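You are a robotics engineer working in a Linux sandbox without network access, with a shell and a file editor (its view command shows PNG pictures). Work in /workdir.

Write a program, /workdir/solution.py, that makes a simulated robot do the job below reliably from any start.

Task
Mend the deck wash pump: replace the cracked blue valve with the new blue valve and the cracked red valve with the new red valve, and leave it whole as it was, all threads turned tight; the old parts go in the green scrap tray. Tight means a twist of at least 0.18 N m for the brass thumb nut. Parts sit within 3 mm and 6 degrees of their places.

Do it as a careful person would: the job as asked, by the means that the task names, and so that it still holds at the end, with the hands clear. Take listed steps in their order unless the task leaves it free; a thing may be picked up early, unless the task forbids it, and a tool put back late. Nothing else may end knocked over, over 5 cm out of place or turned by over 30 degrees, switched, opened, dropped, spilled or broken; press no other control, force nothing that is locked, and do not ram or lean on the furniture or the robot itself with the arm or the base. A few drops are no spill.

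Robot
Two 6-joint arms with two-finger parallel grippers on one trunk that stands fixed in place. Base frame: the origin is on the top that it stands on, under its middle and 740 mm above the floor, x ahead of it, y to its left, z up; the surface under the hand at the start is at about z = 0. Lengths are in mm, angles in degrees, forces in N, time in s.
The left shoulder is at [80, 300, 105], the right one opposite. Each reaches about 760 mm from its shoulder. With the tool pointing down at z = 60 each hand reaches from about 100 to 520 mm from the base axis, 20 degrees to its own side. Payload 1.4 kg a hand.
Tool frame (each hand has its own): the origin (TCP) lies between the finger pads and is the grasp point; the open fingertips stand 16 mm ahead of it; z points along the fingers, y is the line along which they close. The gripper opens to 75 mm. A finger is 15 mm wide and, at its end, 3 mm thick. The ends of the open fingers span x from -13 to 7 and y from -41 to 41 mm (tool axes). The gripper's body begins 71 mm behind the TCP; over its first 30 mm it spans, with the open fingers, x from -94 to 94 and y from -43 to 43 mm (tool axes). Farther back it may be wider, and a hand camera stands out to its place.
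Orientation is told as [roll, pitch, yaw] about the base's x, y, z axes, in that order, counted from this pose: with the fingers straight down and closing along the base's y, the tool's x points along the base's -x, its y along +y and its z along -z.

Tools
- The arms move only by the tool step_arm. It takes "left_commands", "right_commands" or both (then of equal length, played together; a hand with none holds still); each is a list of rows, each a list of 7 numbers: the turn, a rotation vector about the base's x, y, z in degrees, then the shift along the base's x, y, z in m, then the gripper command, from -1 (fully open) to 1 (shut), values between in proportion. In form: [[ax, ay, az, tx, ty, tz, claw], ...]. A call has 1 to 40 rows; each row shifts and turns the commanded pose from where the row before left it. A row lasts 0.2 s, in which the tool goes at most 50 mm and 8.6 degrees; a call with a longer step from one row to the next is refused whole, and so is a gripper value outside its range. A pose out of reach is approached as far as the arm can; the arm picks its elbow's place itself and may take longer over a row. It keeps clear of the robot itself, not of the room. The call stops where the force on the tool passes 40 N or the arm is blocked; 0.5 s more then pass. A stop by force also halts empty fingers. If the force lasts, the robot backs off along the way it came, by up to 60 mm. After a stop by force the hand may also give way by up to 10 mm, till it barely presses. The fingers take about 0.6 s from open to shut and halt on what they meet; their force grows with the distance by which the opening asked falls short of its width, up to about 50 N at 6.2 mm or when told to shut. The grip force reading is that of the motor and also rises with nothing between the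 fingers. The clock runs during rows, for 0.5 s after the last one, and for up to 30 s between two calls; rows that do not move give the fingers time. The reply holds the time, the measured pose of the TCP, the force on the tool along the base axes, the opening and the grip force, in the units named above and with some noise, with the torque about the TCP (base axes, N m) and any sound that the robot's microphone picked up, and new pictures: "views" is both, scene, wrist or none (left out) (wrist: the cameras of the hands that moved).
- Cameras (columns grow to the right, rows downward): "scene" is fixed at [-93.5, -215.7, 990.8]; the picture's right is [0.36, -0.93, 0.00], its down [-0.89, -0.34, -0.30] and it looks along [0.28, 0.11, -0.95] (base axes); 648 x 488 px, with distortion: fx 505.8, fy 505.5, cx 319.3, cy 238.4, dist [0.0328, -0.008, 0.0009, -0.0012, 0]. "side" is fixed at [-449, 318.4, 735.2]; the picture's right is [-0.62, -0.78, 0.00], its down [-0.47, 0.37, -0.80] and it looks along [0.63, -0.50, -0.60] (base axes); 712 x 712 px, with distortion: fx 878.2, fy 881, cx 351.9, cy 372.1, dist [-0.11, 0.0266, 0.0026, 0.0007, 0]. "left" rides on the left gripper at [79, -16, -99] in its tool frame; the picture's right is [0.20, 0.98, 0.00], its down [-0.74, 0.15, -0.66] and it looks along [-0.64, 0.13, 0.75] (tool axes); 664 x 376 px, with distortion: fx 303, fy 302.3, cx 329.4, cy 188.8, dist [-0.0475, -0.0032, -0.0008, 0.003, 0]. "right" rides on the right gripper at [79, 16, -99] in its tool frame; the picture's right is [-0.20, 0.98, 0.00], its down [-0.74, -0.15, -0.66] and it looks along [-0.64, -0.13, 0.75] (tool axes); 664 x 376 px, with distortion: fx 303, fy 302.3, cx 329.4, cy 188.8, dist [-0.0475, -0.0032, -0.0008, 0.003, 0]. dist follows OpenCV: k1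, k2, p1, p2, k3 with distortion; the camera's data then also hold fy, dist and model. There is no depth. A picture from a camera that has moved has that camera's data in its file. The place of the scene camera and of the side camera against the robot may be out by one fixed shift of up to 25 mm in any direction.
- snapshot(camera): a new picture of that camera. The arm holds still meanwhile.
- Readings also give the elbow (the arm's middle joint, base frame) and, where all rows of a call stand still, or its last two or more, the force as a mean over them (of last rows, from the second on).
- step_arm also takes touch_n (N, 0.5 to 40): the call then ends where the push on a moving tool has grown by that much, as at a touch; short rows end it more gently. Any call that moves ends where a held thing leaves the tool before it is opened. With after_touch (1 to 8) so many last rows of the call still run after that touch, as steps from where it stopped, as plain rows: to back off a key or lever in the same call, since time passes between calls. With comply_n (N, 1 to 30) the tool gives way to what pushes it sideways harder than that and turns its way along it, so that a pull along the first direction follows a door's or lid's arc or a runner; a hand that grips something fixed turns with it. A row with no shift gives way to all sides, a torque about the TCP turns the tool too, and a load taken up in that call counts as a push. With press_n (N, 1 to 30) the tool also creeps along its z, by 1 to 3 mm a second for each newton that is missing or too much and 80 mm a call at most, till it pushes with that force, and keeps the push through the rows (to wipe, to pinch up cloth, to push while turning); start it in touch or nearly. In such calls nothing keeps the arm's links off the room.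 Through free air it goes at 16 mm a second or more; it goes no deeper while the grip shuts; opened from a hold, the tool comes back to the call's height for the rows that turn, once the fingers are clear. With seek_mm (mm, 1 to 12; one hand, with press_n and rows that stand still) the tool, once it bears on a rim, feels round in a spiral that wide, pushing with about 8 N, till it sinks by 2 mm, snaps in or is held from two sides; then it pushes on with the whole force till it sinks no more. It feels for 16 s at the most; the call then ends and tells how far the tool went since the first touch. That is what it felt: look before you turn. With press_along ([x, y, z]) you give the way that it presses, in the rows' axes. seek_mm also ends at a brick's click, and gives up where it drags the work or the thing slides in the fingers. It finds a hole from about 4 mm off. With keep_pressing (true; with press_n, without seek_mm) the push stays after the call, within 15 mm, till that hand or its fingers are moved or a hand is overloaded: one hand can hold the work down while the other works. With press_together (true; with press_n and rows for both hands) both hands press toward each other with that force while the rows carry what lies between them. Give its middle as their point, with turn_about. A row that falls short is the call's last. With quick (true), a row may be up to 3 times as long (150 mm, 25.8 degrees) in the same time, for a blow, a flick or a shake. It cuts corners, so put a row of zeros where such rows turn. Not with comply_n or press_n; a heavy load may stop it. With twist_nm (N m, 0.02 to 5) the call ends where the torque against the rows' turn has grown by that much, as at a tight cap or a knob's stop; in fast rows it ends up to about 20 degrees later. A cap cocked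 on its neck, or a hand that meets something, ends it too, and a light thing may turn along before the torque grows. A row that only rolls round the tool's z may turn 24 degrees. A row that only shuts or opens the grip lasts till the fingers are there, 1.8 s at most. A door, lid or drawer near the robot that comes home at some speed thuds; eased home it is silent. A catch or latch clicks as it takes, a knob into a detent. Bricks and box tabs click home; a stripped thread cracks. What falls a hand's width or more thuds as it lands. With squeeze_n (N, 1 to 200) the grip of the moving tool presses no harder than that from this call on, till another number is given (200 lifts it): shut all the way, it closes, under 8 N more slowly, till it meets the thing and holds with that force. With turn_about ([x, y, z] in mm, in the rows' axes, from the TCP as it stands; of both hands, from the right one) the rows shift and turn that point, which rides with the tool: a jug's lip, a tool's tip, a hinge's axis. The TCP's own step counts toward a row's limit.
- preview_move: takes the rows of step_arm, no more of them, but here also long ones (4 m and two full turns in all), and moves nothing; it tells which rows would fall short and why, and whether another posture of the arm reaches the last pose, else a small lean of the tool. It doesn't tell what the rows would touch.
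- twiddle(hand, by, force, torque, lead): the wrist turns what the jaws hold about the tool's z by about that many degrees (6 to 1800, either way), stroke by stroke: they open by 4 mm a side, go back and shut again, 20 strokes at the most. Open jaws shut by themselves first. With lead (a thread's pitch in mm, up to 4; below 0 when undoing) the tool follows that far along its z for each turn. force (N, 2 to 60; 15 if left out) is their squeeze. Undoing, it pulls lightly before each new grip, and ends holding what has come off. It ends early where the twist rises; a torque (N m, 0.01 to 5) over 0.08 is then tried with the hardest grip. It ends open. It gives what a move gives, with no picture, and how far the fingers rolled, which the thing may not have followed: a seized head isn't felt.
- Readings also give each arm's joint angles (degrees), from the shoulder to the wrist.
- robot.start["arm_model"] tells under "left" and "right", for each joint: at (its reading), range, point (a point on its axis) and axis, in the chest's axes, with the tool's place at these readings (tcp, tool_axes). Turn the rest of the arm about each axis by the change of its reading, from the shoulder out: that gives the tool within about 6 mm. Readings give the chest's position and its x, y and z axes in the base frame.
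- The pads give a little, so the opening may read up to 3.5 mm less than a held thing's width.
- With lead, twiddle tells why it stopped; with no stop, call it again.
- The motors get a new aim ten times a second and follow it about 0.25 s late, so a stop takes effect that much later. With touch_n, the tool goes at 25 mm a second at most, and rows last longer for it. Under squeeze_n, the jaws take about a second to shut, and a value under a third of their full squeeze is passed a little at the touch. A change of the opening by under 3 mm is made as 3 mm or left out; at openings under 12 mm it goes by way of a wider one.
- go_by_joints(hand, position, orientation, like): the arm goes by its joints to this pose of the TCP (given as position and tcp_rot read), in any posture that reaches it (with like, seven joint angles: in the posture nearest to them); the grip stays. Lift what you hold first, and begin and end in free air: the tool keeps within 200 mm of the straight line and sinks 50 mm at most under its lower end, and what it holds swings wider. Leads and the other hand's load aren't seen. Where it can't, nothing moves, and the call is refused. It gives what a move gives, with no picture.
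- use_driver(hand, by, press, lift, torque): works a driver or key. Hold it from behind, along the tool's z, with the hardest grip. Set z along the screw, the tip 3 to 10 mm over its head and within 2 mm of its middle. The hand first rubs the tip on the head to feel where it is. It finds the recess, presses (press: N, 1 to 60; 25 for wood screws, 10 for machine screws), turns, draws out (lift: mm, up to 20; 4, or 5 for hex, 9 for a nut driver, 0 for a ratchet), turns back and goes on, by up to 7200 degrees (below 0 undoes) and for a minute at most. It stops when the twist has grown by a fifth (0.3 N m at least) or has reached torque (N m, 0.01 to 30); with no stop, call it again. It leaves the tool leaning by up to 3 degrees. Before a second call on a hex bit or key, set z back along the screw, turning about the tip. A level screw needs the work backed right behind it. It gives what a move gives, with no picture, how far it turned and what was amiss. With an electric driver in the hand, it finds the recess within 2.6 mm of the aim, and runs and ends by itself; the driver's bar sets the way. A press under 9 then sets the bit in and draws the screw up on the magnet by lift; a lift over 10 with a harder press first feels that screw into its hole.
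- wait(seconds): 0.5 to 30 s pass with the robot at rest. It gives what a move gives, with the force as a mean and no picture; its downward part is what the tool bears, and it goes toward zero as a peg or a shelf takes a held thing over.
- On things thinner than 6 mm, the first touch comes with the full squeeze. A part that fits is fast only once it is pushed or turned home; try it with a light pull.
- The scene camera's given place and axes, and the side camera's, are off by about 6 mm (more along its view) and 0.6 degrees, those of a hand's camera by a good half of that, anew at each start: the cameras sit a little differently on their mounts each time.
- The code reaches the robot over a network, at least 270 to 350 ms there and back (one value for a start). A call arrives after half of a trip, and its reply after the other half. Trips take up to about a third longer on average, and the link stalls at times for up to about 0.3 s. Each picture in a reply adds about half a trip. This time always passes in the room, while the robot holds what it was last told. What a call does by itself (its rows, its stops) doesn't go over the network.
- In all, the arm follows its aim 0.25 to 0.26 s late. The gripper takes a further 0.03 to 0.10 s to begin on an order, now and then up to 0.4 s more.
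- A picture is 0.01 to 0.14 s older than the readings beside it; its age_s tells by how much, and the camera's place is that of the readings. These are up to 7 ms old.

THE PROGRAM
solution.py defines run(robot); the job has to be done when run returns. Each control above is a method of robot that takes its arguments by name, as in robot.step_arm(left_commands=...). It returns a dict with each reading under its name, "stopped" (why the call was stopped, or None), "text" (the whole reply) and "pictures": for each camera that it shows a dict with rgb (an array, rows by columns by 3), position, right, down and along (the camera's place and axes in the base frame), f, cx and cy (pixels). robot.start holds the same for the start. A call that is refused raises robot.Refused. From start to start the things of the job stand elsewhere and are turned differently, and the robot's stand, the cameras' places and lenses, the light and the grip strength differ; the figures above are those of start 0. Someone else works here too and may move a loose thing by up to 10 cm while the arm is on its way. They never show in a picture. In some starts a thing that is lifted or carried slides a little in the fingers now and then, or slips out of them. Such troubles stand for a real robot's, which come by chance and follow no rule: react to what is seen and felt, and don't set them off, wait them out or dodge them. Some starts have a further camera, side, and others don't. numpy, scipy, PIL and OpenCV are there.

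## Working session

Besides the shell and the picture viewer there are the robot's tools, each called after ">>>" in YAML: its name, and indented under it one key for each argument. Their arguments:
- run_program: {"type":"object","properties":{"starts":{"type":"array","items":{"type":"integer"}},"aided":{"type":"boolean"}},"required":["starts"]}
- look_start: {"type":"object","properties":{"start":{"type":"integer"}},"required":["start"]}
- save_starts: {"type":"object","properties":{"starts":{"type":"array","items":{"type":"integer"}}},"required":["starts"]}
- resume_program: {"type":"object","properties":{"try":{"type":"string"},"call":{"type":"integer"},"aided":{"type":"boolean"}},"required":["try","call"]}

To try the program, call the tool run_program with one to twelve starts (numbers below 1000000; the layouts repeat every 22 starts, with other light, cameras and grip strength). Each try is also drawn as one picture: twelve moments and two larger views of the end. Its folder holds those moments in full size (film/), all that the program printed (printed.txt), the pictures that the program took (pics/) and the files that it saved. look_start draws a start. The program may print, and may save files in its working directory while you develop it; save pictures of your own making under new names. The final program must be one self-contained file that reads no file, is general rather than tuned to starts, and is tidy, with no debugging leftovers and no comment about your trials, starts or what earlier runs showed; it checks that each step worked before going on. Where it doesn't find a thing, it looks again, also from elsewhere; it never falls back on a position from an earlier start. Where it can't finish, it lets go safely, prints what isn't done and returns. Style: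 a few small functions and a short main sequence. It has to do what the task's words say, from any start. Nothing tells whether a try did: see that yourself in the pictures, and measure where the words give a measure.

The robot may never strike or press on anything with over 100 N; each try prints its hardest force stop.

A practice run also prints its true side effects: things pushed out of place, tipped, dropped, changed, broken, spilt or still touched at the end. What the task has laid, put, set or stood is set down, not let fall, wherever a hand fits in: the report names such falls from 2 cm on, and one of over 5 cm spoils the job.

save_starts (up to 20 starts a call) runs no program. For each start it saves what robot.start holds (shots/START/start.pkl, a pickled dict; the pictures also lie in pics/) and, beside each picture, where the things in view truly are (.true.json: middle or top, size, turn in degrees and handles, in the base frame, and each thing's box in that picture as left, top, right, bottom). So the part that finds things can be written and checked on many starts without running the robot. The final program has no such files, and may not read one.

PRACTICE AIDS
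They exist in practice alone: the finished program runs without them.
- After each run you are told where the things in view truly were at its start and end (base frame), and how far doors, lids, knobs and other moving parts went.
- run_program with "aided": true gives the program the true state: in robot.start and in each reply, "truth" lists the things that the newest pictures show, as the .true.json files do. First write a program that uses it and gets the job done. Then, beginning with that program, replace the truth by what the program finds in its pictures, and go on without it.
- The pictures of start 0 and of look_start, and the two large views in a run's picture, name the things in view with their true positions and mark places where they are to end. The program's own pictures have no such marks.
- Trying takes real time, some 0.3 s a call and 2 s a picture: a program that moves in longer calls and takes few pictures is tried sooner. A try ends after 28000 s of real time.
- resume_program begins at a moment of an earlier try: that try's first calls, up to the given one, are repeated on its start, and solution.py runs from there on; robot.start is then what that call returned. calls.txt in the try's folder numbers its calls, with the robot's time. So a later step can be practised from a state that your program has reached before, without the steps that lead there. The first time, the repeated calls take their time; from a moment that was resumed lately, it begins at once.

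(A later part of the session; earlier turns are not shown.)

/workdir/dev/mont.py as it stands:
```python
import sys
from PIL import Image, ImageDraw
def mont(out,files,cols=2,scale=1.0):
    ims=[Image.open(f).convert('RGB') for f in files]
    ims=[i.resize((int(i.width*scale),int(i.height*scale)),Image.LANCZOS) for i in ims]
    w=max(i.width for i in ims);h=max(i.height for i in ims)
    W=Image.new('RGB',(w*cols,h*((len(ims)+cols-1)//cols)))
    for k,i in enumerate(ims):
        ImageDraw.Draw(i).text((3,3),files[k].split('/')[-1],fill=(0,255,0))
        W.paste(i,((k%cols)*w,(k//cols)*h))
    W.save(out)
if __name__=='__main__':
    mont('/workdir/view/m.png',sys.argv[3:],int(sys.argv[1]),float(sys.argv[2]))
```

>>> run_program:
  starts: [15,21,13,11,18,8,17,5]
  aided: true

```text
start 15: the program ran to its end; ended at 210 s after 134 calls; force stops 0; side effects: none; picture: runs/020_start15/film.png
truly, at the start (base frame, mm): deck wash pump middle [153.0, -18.0, 65.0], turned -88.0 degrees; new blue valve middle [117.0, -250.0, 13.0], turned -93.0 degrees; new red valve middle [27.0, -167.0, 13.0], turned -63.0 degrees; black pump head middle [155.0, -18.0, 120.0], turned -88.0 degrees; brass thumb nut middle [154.0, 40.0, 130.0], turned -88.0 degrees; brass thumb nut middle [157.0, -76.0, 130.0], turned -88.0 degrees; green scrap tray top [221.0, -180.0, 4.0], turned 124.0 degrees; green scrap tray middle [221.0, -180.0, 13.0], turned -56.0 degrees; brown plug middle [342.0, -523.0, 7.0], turned 0.0 degrees; orange plug middle [299.0, -547.0, 7.0], turned 0.0 degrees; pump leaflet middle [494.0, -12.0, 133.0], turned -107.0 degrees
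truly, at the end (base frame, mm): deck wash pump middle [153.0, -18.0, 65.0], turned -88.0 degrees; new blue valve middle [117.0, -250.0, 13.0], turned -93.0 degrees; new red valve middle [27.0, -167.0, 13.0], turned -63.0 degrees; black pump head middle [155.0, -18.0, 120.0], turned -88.0 degrees; brass thumb nut middle [154.0, 40.0, 130.0], turned -88.0 degrees; brass thumb nut middle [157.0, -76.0, 130.0], turned -88.0 degrees; green scrap tray top [221.0, -180.0, 4.0], turned 124.0 degrees; grey plug middle [213.0, -547.0, 7.0], turned 0.0 degrees; purple plug middle [256.0, -523.0, 7.0], turned 0.0 degrees; orange plug middle [299.0, -547.0, 7.0], turned 0.0 degrees; brown plug middle [342.0, -523.0, 7.0], turned 0.0 degrees; green scrap tray middle [221.0, -180.0, 13.0], turned -56.0 degrees
FAILED step 2 send
<run_path>.Trouble: stopped in row 2 (left hand): the arm was blocked (forearm on something outside); the commanded pose is now the measured one

start 21: the program ran to its end; ended at 161 s after 80 calls; force stops 0; side effects: none; picture: runs/020_start21/film.png
truly, at the start (base frame, mm): deck wash pump middle [150.0, -24.0, 65.0], turned -98.0 degrees; new blue valve middle [13.0, -188.0, 13.0], turned -76.0 degrees; new red valve middle [120.0, -224.0, 13.0], turned -57.0 degrees; black pump head middle [152.0, -24.0, 120.0], turned -98.0 degrees; brass thumb nut middle [161.0, 33.0, 130.0], turned -98.0 degrees; brass thumb nut middle [144.0, -82.0, 130.0], turned -98.0 degrees; green scrap tray top [209.0, -256.0, 4.0], turned 79.0 degrees; green scrap tray middle [209.0, -256.0, 13.0], turned -101.0 degrees; pump leaflet middle [456.0, 35.0, 133.0], turned -100.0 degrees; brown plug middle [292.0, -523.0, 7.0], turned 0.0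 degrees; grey plug middle [163.0, -547.0, 7.0], turned 0.0 degrees
truly, at the end (base frame, mm): deck wash pump middle [150.0, -24.0, 65.0], turned -98.0 degrees; new blue valve middle [249.0, -133.0, 13.0], turned 162.0 degrees; new red valve middle [257.0, -73.0, 13.0], turned 17.0 degrees; black pump head middle [152.0, -24.0, 120.0], turned -98.0 degrees; brass thumb nut middle [161.0, 33.0, 130.0], turned -98.0 degrees; brass thumb nut middle [144.0, -82.0, 130.0], turned -98.0 degrees; green scrap tray top [209.0, -256.0, 4.0], turned 79.0 degrees; green scrap tray middle [209.0, -256.0, 13.0], turned -101.0 degrees; pump leaflet middle [456.0, 35.0, 133.0], turned -100.0 degrees
done

start 13: the program ran to its end; ended at 304 s after 260 calls; force stops 0; side effects: none; picture: runs/020_start13/film.png
truly, at the start (base frame, mm): deck wash pump middle [163.0, -40.0, 65.0], turned -110.0 degrees; new blue valve middle [49.0, -168.0, 13.0], turned -68.0 degrees; new red valve middle [40.0, -70.0, 13.0], turned -122.0 degrees; black pump head middle [165.0, -41.0, 120.0], turned -110.0 degrees; brass thumb nut middle [186.0, 13.0, 130.0], turned -110.0 degrees; brass thumb nut middle [145.0, -95.0, 130.0], turned -110.0 degrees; green scrap tray top [217.0, -242.0, 4.0], turned 84.0 degrees; green scrap tray middle [217.0, -242.0, 13.0], turned -96.0 degrees; brown plug middle [342.0, -523.0, 7.0], turned 0.0 degrees; purple plug middle [256.0, -523.0, 7.0], turned 0.0 degrees; orange plug middle [299.0, -547.0, 7.0], turned 0.0 degrees; pump leaflet middle [449.0, -40.0, 133.0], turned -97.0 degrees
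truly, at the end (base frame, mm): deck wash pump middle [163.0, -40.0, 65.0], turned -110.0 degrees; new blue valve middle [261.0, -135.0, 13.0], turned -152.0 degrees; new red valve middle [306.0, -295.0, 13.0], turned 122.0 degrees; black pump head middle [165.0, -41.0, 120.0], turned -110.0 degrees; brass thumb nut middle [186.0, 13.0, 130.0], turned -110.0 degrees; brass thumb nut middle [145.0, -95.0, 130.0], turned -110.0 degrees; green scrap tray top [217.0, -242.0, 4.0], turned 84.0 degrees; green scrap tray middle [217.0, -242.0, 13.0], turned -96.0 degrees; brown plug middle [342.0, -523.0, 7.0], turned 0.0 degrees; purple plug middle [256.0, -523.0, 7.0], turned 0.0 degrees; orange plug middle [299.0, -547.0, 7.0], turned 0.0 degrees; pump leaflet middle [449.0, -40.0, 133.0], turned -97.0 degrees; grey plug middle [213.0, -547.0, 7.0], turned 0.0 degrees
done

start 11: the program ran to its end; ended at 351 s after 429 calls; force stops 0; side effects: none; picture: runs/020_start11/film.png
truly, at the start (base frame, mm): deck wash pump middle [156.0, -46.0, 65.0], turned -103.0 degrees; new blue valve middle [49.0, -79.0, 13.0], turned -100.0 degrees; new red valve middle [87.0, -175.0, 13.0], turned -128.0 degrees; black pump head middle [158.0, -47.0, 120.0], turned -103.0 degrees; brass thumb nut middle [171.0, 10.0, 130.0], turned -103.0 degrees; brass thumb nut middle [146.0, -103.0, 130.0], turned -103.0 degrees; green scrap tray top [221.0, -246.0, 4.0], turned 77.0 degrees; green scrap tray middle [221.0, -246.0, 13.0], turned -103.0 degrees; brown plug middle [342.0, -523.0, 7.0], turned 0.0 degrees; purple plug middle [256.0, -523.0, 7.0], turned 0.0 degrees; orange plug middle [299.0, -547.0, 7.0], turned 0.0 degrees; pump leaflet middle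 [503.0, 7.0, 133.0], turned -98.0 degrees; grey plug middle [213.0, -547.0, 7.0], turned 0.0 degrees
truly, at the end (base frame, mm): deck wash pump middle [156.0, -46.0, 65.0], turned -103.0 degrees; new blue valve middle [255.0, -140.0, 13.0], turned 93.0 degrees; new red valve middle [87.0, -175.0, 13.0], turned -128.0 degrees; black pump head middle [158.0, -47.0, 120.0], turned -103.0 degrees; brass thumb nut middle [171.0, 10.0, 130.0], turned -103.0 degrees; brass thumb nut middle [146.0, -103.0, 130.0], turned -103.0 degrees; green scrap tray top [221.0, -246.0, 4.0], turned 77.0 degrees; grey plug middle [213.0, -547.0, 7.0], turned 0.0 degrees; purple plug middle [256.0, -523.0, 7.0], turned 0.0 degrees; orange plug middle [299.0, -547.0, 7.0], turned 0.0 degrees; brown plug middle [342.0, -523.0, 7.0], turned 0.0 degrees; green scrap tray middle [221.0, -246.0, 13.0], turned -103.0 degrees
FAILED step 3 ark
  File "h_job", line 48, in pick
  File "f_arm", line 247, in approach
<run_path>.OutOfReach: the left hand finds no way in for the new red valve

start 18: the program ran to its end; ended at 174 s after 90 calls; force stops 0; side effects: none; picture: runs/020_start18/film.png
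truly, at the start (base frame, mm): deck wash pump middle [140.0, -11.0, 65.0], turned -70.0 degrees; new blue valve middle [-18.0, -84.0, 13.0], turned -119.0 degrees; new red valve middle [59.0, -154.0, 13.0], turned -59.0 degrees; black pump head middle [142.0, -10.0, 120.0], turned -70.0 degrees; brass thumb nut middle [123.0, 44.0, 130.0], turned -70.0 degrees; brass thumb nut middle [162.0, -65.0, 130.0], turned -70.0 degrees; green scrap tray top [215.0, -205.0, 4.0], turned 107.0 degrees; green scrap tray middle [215.0, -205.0, 13.0], turned -73.0 degrees; brown plug middle [342.0, -523.0, 7.0], turned 0.0 degrees; pump leaflet middle [442.0, -11.0, 133.0], turned -81.0 degrees; purple plug middle [256.0, -523.0, 7.0], turned 0.0 degrees; orange plug middle [299.0, -547.0, 7.0], turned 0.0 degrees; grey plug middle [213.0, -547.0, 7.0], turned 0.0 degrees
truly, at the end (base frame, mm): deck wash pump middle [140.0, -11.0, 65.0], turned -70.0 degrees; new blue valve middle [273.0, -89.0, 13.0], turned 53.0 degrees; new red valve middle [314.0, -289.0, 13.0], turned 164.0 degrees; black pump head middle [142.0, -10.0, 120.0], turned -70.0 degrees; brass thumb nut middle [123.0, 44.0, 130.0], turned -70.0 degrees; brass thumb nut middle [162.0, -65.0, 130.0], turned -70.0 degrees; green scrap tray top [215.0, -205.0, 4.0], turned 107.0 degrees; green scrap tray middle [215.0, -205.0, 13.0], turned -73.0 degrees; brown plug middle [342.0, -523.0, 7.0], turned 0.0 degrees; purple plug middle [256.0, -523.0, 7.0], turned 0.0 degrees; orange plug middle [299.0, -547.0, 7.0], turned 0.0 degrees; pump leaflet middle [442.0, -11.0, 133.0], turned -81.0 degrees; grey plug middle [213.0, -547.0, 7.0], turned 0.0 degrees
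done

start 8: the program ran to its end; ended at 167 s after 106 calls; force stops 0; side effects: none; picture: runs/020_start8/film.png
truly, at the start (base frame, mm): deck wash pump middle [186.0, -39.0, 65.0], turned -67.0 degrees; new blue valve middle [61.0, -87.0, 13.0], turned -63.0 degrees; new red valve middle [99.0, -190.0, 13.0], turned -87.0 degrees; black pump head middle [189.0, -38.0, 120.0], turned -67.0 degrees; brass thumb nut middle [166.0, 16.0, 130.0], turned -67.0 degrees; brass thumb nut middle [212.0, -91.0, 130.0], turned -67.0 degrees; green scrap tray top [250.0, -219.0, 4.0], turned 102.0 degrees; green scrap tray middle [250.0, -219.0, 13.0], turned -78.0 degrees; brown plug middle [342.0, -523.0, 7.0], turned 0.0 degrees; purple plug middle [256.0, -523.0, 7.0], turned 0.0 degrees; orange plug middle [299.0, -547.0, 7.0], turned 0.0 degrees; pump leaflet middle [452.0, 35.0, 133.0], turned -88.0 degrees; grey plug middle [213.0, -547.0, 7.0], turned 0.0 degrees
truly, at the end (base frame, mm): deck wash pump middle [186.0, -39.0, 65.0], turned -67.0 degrees; new blue valve middle [295.0, -331.0, 13.0], turned -105.0 degrees; new red valve middle [277.0, -410.0, 13.0], turned -146.0 degrees; black pump head middle [189.0, -38.0, 120.0], turned -67.0 degrees; brass thumb nut middle [166.0, 16.0, 130.0], turned -67.0 degrees; brass thumb nut middle [212.0, -91.0, 130.0], turned -67.0 degrees; green scrap tray top [250.0, -219.0, 4.0], turned 102.0 degrees; purple plug middle [256.0, -523.0, 7.0], turned 0.0 degrees; brown plug middle [342.0, -523.0, 7.0], turned 0.0 degrees; orange plug middle [299.0, -547.0, 7.0], turned 0.0 degrees; grey plug middle [213.0, -547.0, 7.0], turned 0.0 degrees; green scrap tray middle [250.0, -219.0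, 13.0], turned -78.0 degrees; pump leaflet middle [452.0, 35.0, 133.0], turned -88.0 degrees
done

start 17: the program ran to its end; ended at 268 s after 143 calls; force stops 0; side effects: none; picture: runs/020_start17/film.png
truly, at the start (base frame, mm): deck wash pump middle [140.0, -38.0, 65.0], turned -107.0 degrees; new blue valve middle [-70.0, -85.0, 13.0], turned -118.0 degrees; new red valve middle [30.0, -135.0, 13.0], turned -92.0 degrees; black pump head middle [142.0, -38.0, 120.0], turned -107.0 degrees; brass thumb nut middle [159.0, 17.0, 130.0], turned -107.0 degrees; brass thumb nut middle [126.0, -94.0, 130.0], turned -107.0 degrees; green scrap tray top [204.0, -217.0, 4.0], turned 84.0 degrees; green scrap tray middle [204.0, -217.0, 13.0], turned -96.0 degrees; pump leaflet middle [447.0, 47.0, 133.0], turned -111.0 degrees; brown plug middle [292.0, -523.0, 7.0], turned 0.0 degrees; orange plug middle [249.0, -547.0, 7.0], turned 0.0 degrees; purple plug middle [206.0, -523.0, 7.0], turned 0.0 degrees; grey plug middle [163.0, -547.0, 7.0], turned 0.0 degrees
truly, at the end (base frame, mm): deck wash pump middle [140.0, -38.0, 65.0], turned -107.0 degrees; new blue valve middle [307.0, -237.0, 13.0], turned 128.0 degrees; new red valve middle [356.0, -275.0, 13.0], turned 107.0 degrees; black pump head middle [142.0, -38.0, 120.0], turned -107.0 degrees; brass thumb nut middle [159.0, 17.0, 130.0], turned -107.0 degrees; brass thumb nut middle [126.0, -94.0, 130.0], turned -107.0 degrees; green scrap tray top [204.0, -217.0, 4.0], turned 84.0 degrees; green scrap tray middle [204.0, -217.0, 13.0], turned -96.0 degrees; brown plug middle [292.0, -523.0, 7.0], turned 0.0 degrees; purple plug middle [206.0, -523.0, 7.0], turned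 0.0 degrees; orange plug middle [249.0, -547.0, 7.0], turned 0.0 degrees; pump leaflet middle [488.0, 31.0, 133.0], turned -102.0 degrees; grey plug middle [163.0, -547.0, 7.0], turned 0.0 degrees
done

start 5: the program ran to its end; ended at 163 s after 83 calls; force stops 0; side effects: none; picture: runs/020_start5/film.png
truly, at the start (base frame, mm): deck wash pump middle [159.0, 18.0, 65.0], turned -108.0 degrees; new blue valve middle [51.0, -96.0, 13.0], turned -57.0 degrees; new red valve middle [100.0, -109.0, 13.0], turned -71.0 degrees; black pump head middle [161.0, 17.0, 120.0], turned -108.0 degrees; brass thumb nut middle [179.0, 72.0, 130.0], turned -108.0 degrees; brass thumb nut middle [143.0, -38.0, 130.0], turned -108.0 degrees; green scrap tray top [227.0, -192.0, 4.0], turned 86.0 degrees; green scrap tray middle [227.0, -192.0, 13.0], turned -94.0 degrees; brown plug middle [342.0, -523.0, 7.0], turned 0.0 degrees; pump leaflet middle [446.0, 58.0, 133.0], turned -87.0 degrees; purple plug middle [256.0, -523.0, 7.0], turned 0.0 degrees; orange plug middle [299.0, -547.0, 7.0], turned 0.0 degrees; grey plug middle [213.0, -547.0, 7.0], turned 0.0 degrees
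truly, at the end (base frame, mm): deck wash pump middle [159.0, 18.0, 65.0], turned -108.0 degrees; new blue valve middle [245.0, -87.0, 13.0], turned -126.0 degrees; new red valve middle [317.0, -214.0, 13.0], turned -55.0 degrees; black pump head middle [161.0, 17.0, 120.0], turned -108.0 degrees; brass thumb nut middle [179.0, 72.0, 130.0], turned -108.0 degrees; brass thumb nut middle [143.0, -38.0, 130.0], turned -108.0 degrees; green scrap tray top [227.0, -192.0, 4.0], turned 86.0 degrees; green scrap tray middle [227.0, -192.0, 13.0], turned -94.0 degrees; pump leaflet middle [446.0, 58.0, 133.0], turned -87.0 degrees; brown plug middle [342.0, -523.0, 7.0], turned 0.0 degrees; purple plug middle [256.0, -523.0, 7.0], turned 0.0 degrees; orange plug middle [299.0, -547.0, 7.0], turned 0.0 degrees; grey plug middle [213.0, -547.0, 7.0], turned 0.0 degrees
done
```

```bash
cd /workdir; for s in 15 21 13 11 18 8 17 5; do echo == $s $(grep -c preview runs/020_start$s/out.txt) previews; grep -E "TROUBLE|grasp miss|squeeze" runs/020_start$s/out.txt | sed -E 's/ level.*//; s/.*F\[/  F[/' | cut -c1-130 | uniq -c; done; grep -E "step|TROUB" runs/020_start15/out.txt | tail -32 | head -16 | cut -c1-200
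```

```text
== 15 29 previews
      1 TROUBLE the right hand finds no way in for the new blue valve
      1 TROUBLE the new blue valve is not where it was
      1 TROUBLE the hand met something at the new blue valve
      1 TROUBLE the left hand finds no way in for the new blue valve
      1 TROUBLE stopped in row 4 (left hand): the arm was blocked (forearm on something outside); the commanded pose is now the measured o
      1 TROUBLE stopped in row 2 (left hand): the arm was blocked; the commanded pose is now the measured one
      1 TROUBLE stopped in row 3 (left hand): the arm was blocked (forearm on something outside); the commanded pose is now the measured o
      1 TROUBLE stopped in row 3 (left hand): the arm was blocked; the commanded pose is now the measured one
      2 TROUBLE stopped in row 2 (left hand): the arm was blocked (forearm on something outside); the commanded pose is now the measured o
== 21 0 previews
      1 grasp miss [ 0.11 -0.08 -0.18 -0.36 -0.33  0.13] lean [-12.   0.] lift 75
      1   F[-1.9, 1.9, 5.5] Mz -0.01 w12.9 
      1 grasp miss [-0.14  0.3  -0.1  -1.02 -1.01  0.06] lean [-12.  10.] lift 75
      1   F[0.4, 0.6, 4.8] Mz 0.02 w12.9 
== 13 138 previews
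      1 grasp miss [ 0.01  0.1  -0.23  0.43  0.22 -1.69] lean [  0. -10.] lift 75
      1   F[0.6, 1.0, 2.9] Mz 0.03 w12.8 
      1 grasp miss [-0.12  0.    0.1   1.63  1.18  2.25] lean [24.  9.] lift 135
      1   F[-0.4, 0.4, 1.2] Mz -0.02 w13.3 
      1 TROUBLE the new red valve has left the fingers
      2 TROUBLE the new red valve is not where it was
      1 grasp miss [-0.01 -0.03  0.08 -1.36  0.8  -0.81] lean [0. 0.] lift 105
      1   F[-0.3, -0.9, 0.5] Mz 0.01 w12.8 
== 11 329 previews
      1 grasp miss [ 0.09 -0.06  0.04  0.53  0.43 -1.18] lean [-12.   0.] lift 135
      1   F[-0.3, 0.6, 2.0] Mz 0.01 w12.8 
      1 TROUBLE the right hand finds no way in for the new red valve
      1 TROUBLE the left hand finds no way in for the new red valve
      1 TROUBLE stopped in row 13 (left hand): the arm was blocked (forearm on something outside); the commanded pose is now the measured 
      5 TROUBLE stopped in row 2 (left hand): the arm was blocked (forearm on something outside); the commanded pose is now the measured o
      1 TROUBLE the right hand finds no way in for the new red valve
      1 TROUBLE the left hand finds no way in for the new red valve
== 18 8 previews
      1 grasp miss [-0.25  0.01 -0.1   0.84  0.13  1.17] lean [-12.  10.] lift 135
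      1   F[1.0, 0.1, -0.4] Mz 0.02 w12.7 
      1 grasp miss [ 0.26 -0.25 -0.03  0.02 -0.99  0.04] lean [ 0. -0.] lift 105
      1   F[-0.6, 0.8, 0.8] Mz 0.0 w12.5 
== 8 28 previews
      1 grasp miss [ 0.14 -0.26  0.43 -0.73  0.23  0.87] lean [24. -0.] lift 135
      1   F[0.5, 0.2, 4.4] Mz -0.01 w12.7 
      1 grasp miss [ 0.16  0.07  0.   -0.42 -0.35  0.43] lean [-0. 10.] lift 75
      1   F[0.2, 1.2, 6.3] Mz -0.01 w13.2 
== 17 2 previews
      1 grasp miss [-0.22  0.03  0.16  1.41  0.45 -1.49] lean [-0. -0.] lift 135
      1   F[-0.1, 0.6, -0.3] Mz 0.01 w22.6 
      1 TROUBLE the fingers missed the new blue valve
      1 grasp miss [-0.1   0.16 -0.32  0.44 -1.38 -0.12] lean [-12.   0.] lift 105
      1   F[1.6, 0.6, 0.3] Mz 0.0 w22.8 
      1 TROUBLE the fingers missed the new blue valve
      1 grasp miss [-0.16  0.1  -0.35  2.45  0.59 -0.62] lean [-12.   0.] lift 105
      1   F[-0.4, 1.2, 3.2] Mz 0.02 w12.6 
      1 grasp miss [ 0.09 -0.04  0.24  1.39 -0.21 -1.35] lean [-0. -0.] lift 105
      1   F[0.3, -1.9, 0.8] Mz -0.02 w22.4 
      1 TROUBLE the fingers missed the new red valve
      1 TROUBLE the hand met something at the new red valve
      1 grasp miss [ 0.06 -0.08 -0.11 -0.08 -1.18 -0.03] lean [ 0. 10.] lift 135
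      1   F[0.0, 1.3, 5.4] Mz -0.05 w12.6 
== 5 0 previews
      1 grasp miss [-0.12 -0.11  0.13 -0.45  1.27 -0.31] lean [12.  0.] lift 135
      1   F[-0.4, -1.0, 0.1] Mz 0.0 w12.8 
      1 grasp miss [ 0.    0.16 -0.32  1.12  0.99 -0.41] lean [  0. -10.] lift 135
      1   F[0.5, -0.2, 2.6] Mz 0.03 w12.8 
  #92 step l 40  t146.7 p[142.9, -252.3, 72.9] F[-1.5, 0.0, 0.6] Mz -0.01 w29.6 
  #93 step l 2  t147.9 p[143.1, -250.1, 69.9] F[0.3, -1.5, -1.3] Mz 0.0 w29.6 
  #94 step l 2  t149.2 p[142.1, -250.5, 73.5] F[0.1, -3.0, 0.6] Mz -0.04 w29.6 
  #96 step l 3  t152.9 p[128.6, -240.8, 66.9] F[-1.6, 3.2, 0.7] Mz 0.0 w29.6 
  #97 step l 2  t154.2 p[128.7, -240.4, 65.4] F[-1.0, 3.4, -0.3] Mz 0.01 w29.6 
  #98 step l 2  t155.4 p[128.6, -241.3, 64.5] F[-0.6, -0.5, 0.5] Mz 0.04 w29.6 
  #100 step l 13 {'touch_n': 6} t161.0 p[127.9, -238.6, 54.0] F[1.2, -2.5, -0.1] Mz 0.0 w29.6 
  #101 step l 5  t162.9 p[129.8, -240.4, 86.2] F[-1.4, 2.1, -0.7] Mz 0.01 w29.6 
TROUBLE the hand met something at the new blue valve
  #102 step l 1  t164.1 p[129.2, -239.5, 84.1] F[-0.7, 1.8, -1.1] Mz 0.02 w41.6 
  #103 step l 5  t166.0 p[128.4, -237.4, 123.1] F[1.5, -2.9, 0.3] Mz -0.01 w41.6 
TROUBLE the left hand finds no way in for the new blue valve
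  #109 step l 1  t172.7 p[128.4, -237.3, 123.2] F[0.6, -1.7, 1.2] Mz -0.03 w41.6 
  #110 step l 5  t174.5 p[127.6, -236.8, 162.7] F[1.6, -2.7, 1.6] Mz 0.01 w41.6 
  #112 step l 40  t183.9 p[321.3, 413.5, 214.8] F[1.4, 1.1, 0.5] Mz -0.03 w41.6 
  #113 step l 19  t185.4 p[303.0, 423.9, 214.1] F[1.3, -2.7, -0.7] Mz -0.01 w41.6 the left forearm leant on something, up to 25 N | stops so far: 1 | stopped in row 4 (left hand): the arm was blocked 
```

View /workdir/runs/020_start15/film.png

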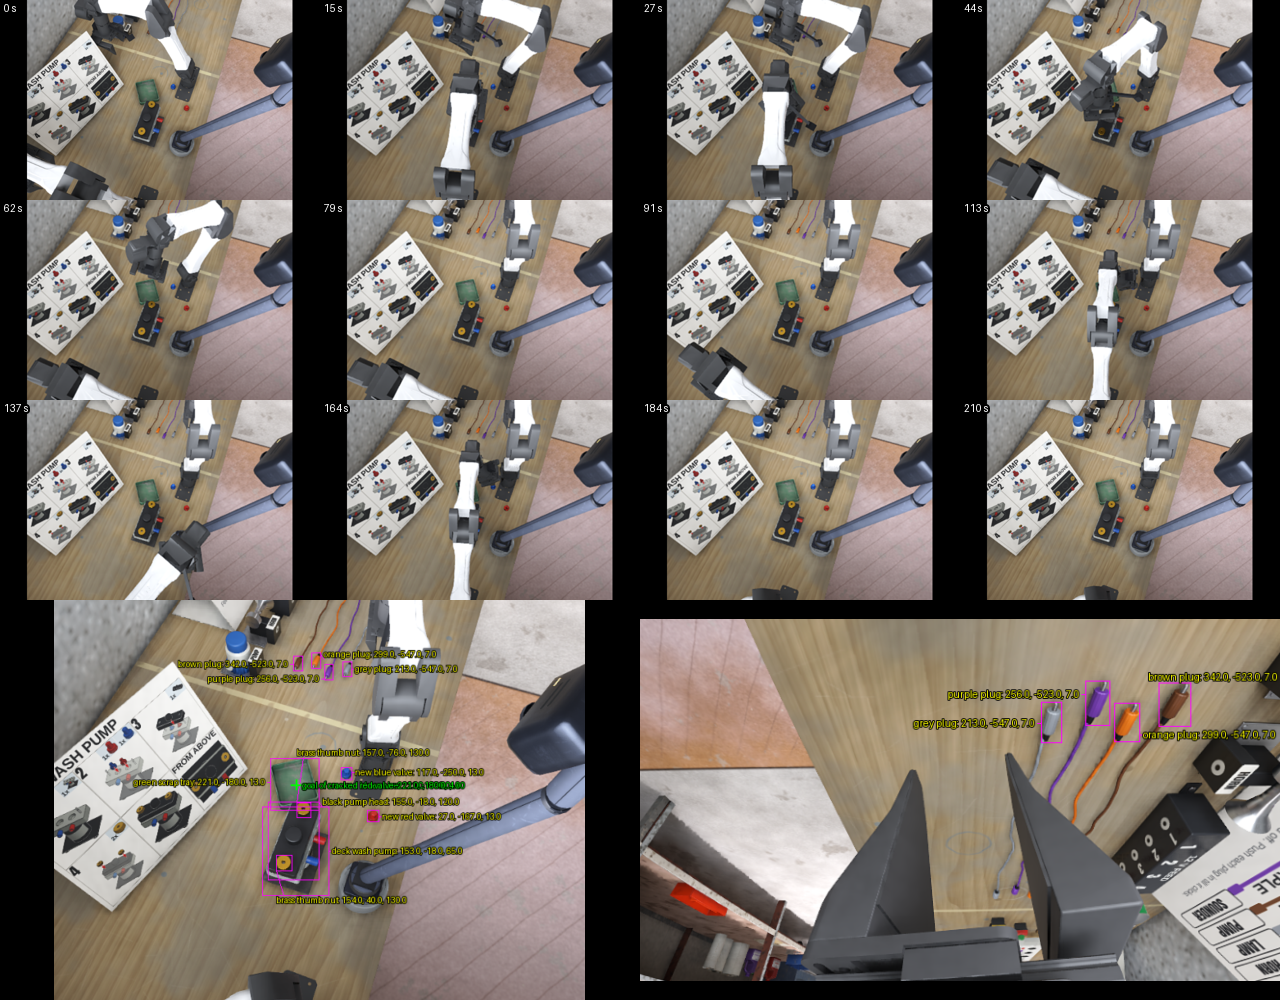

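```bash
cd /workdir; grep -E "leant" runs/020_start11/out.txt | head -2 | cut -c1-140; grep preview runs/020_start11/out.txt | sed -E 's/.*\(row/row/; s/[0-9.]+ mm.*//' | sed -E 's/row [0-9]{2}/row NN/' | sort | uniq -c | sort -rn | head -5; grep -B3 -A3 -m1 "preview" runs/020_start11/out.txt | cut -c1-200;  grep -E "new blue valve|miss" runs/020_start17/out.txt | cut -c1-140 | head -24; python dev/mont.py 3 0.66 runs/020_start15/dbg/d00[13].jpg shots/0/pics/*side.png shots/11/pics/*scene.png shots/3/pics/*left.png shots/17/pics/*left.png 2>&1 | tail -1
```

```text
  #234 step l 17  t232.0 p[177.9, 409.9, 196.4] F[0.7, -2.6, -0.1] Mz -0.01 w42.0 the left forearm leant on something, up to 35 N | stops so
  #235 wait r 0 {'seconds': 1} t233.8 p[103.3, -462.2, 197.9] F[-0.4, 0.5, -0.4] Mz 0.02 w41.6 the left forearm leant on something, up to 7 
    261 row NN: the arm would meet the robot's body; short by 
     48 row NN: the arm would meet the other arm; short by 
      5 row 1: joint 4 at its end (1 is at the 
      3 row 1: joint 4 at its end (1 is at the shoulder); short by 
      3 row 1: joint 4 at its end (1 is at the shoulder); s
[d018 #39] scrap tray 0.25 42 col 0.84 t0 d [ 2.37 -2.96  0.  ] true [221.0, -246.0, 13.0] y-103 t0 err [ 6.5 -3.1 -0.5]
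KEEP 2 at call 39 t 77.0 real 119 cpu 16
STEP 2 park new blue valve
  #40 preview 26 short: row 26 (row 26: the arm would meet the robot's body; short by 11.0 mm and 0.0 degrees; no clear posture reaches the last 
  #41 preview 27 short: row 27 (row 27: the arm would meet the robot's body; short by 13.0 mm and 0.0 degrees; no clear posture reaches the last 
  #42 preview 27 short: row 26, 27 (row 26: the arm would meet the robot's body; short by 3.0 mm and 0.0 degrees; no clear posture reaches the la
  #43 preview 28 short: row 28 (row 28: the arm would meet the robot's body; short by 18.0 mm and 0.0 degrees; no clear posture reaches the last 
[d015 #33] new blue valve 0.41 25 col 0.73 t0 d [-2.1   1.78 -0.  ] true [-70.0, -85.0, 13.0] y-118 t0 err [-1.5 -7.4 -0.5]
[d016 #33] new blue valve 0.18 7 col 0.20 t0 d [-2.6  -6.45 -0.  ] true [-70.0, -85.0, 13.0] y-118 t0 err [403.2  58.6  -0.5]
STEP 2 park new blue valve
[d021 #40] new blue valve 0.55 37 col 0.85 t0 d [-8.   7.1  0. ] true [-70.0, -85.0, 13.0] y-118 t0 err [-9.5 -0.3 -0.5]
[d022 #44] new blue valve 0.43 40 col 0.89 t0 d [-1.55 -2.62  0.  ] true [-70.0, -85.0, 13.0] y-118 t0 err [-11.1  -2.9  -0.5]
[d023 #46] new blue valve 0.42 42 col 0.89 t0 d [-0.79 -0.19  0.  ] true [-70.0, -85.0, 13.0] y-118 t0 err [-11.1  -2.5   0. ]
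grasp miss [-0.22  0.03  0.16  1.41  0.45 -1.49] lean [-0. -0.] lift 135 level 0.9472281807317344
TROUBLE the fingers missed the new blue valve
[d024 #58] new blue valve 0.58 39 col 0.89 t0 d [0.81 1.78 0.  ] true [-71.0, -85.0, 13.0] y-118 t0 err [-8.7 -0.6  0.4]
[d025 #62] new blue valve 0.47 39 col 0.87 t0 d [-0.38 -1.29  0.  ] true [-71.0, -85.0, 13.0] y-118 t0 err [-9.1 -1.9  0.4]
[d026 #64] new blue valve 0.41 40 col 0.90 t0 d [-0.51 -0.87  0.  ] true [-71.0, -85.0, 13.0] y-118 t0 err [-9.4 -2.5  0.6]
grasp miss [-0.1   0.16 -0.32  0.44 -1.38 -0.12] lean [-12.   0.] lift 105 level 0.3980167881023675
TROUBLE the fingers missed the new blue valve
[d027 #74] new blue valve 0.50 36 col 0.86 t0 d [1.16 4.73 0.  ] true [-72.0, -82.0, 13.0] y-118 t0 err [-6.9 -0.4  0.8]
[d028 #78] new blue valve 0.45 39 col 0.87 t0 d [-1.55 -1.8   0.  ] true [-72.0, -82.0, 13.0] y-118 t0 err [-8.5 -2.2  0.8]
[d029 #80] new blue valve 0.43 42 col 0.88 t0 d [-1.08 -0.64  0.  ] true [-72.0, -82.0, 13.0] y-118 t0 err [-9.1 -2.5  1.1]
grasp miss [-0.16  0.1  -0.35  2.45  0.59 -0.62] lean [-12.   0.] lift 105 level 0.6228433400200366
[d030 #84] new blue valve 0.38 21 col 0.86 t1 d [ 0.07  0.14 -1.48] true [-74.0, -79.0, 113.0] y-120 t1 err [-7.8 -2.1  0.2]
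[d031 #89] new blue valve 0.40 21 col 0.80 t0 d [ 0.09 -0.09  0.77] true [307.0, -236.0, 49.0] y128 t2 err [-5.9 -4.9 -6.8]
set down new blue valve [ 0.06 -1.99 -5.87] tilt 0.0
[d032 #93] new blue valve 0.41 36 col 0.84 t0 d [-0.68 -2.18 -0.  ] true [307.0, -237.0, 13.0] y128 t0 err [-7.6 -7.2 -0.5]
grasp miss [ 0.09 -0.04  0.24  1.39 -0.21 -1.35] lean [-0. -0.] lift 105 level 0.2066133692368819
TROUBLE the fingers missed the new red valve
grasp miss [ 0.06 -0.08 -0.11 -0.08 -1.18 -0.03] lean [ 0. 10.] lift 135 level 0.7351498523788145
```

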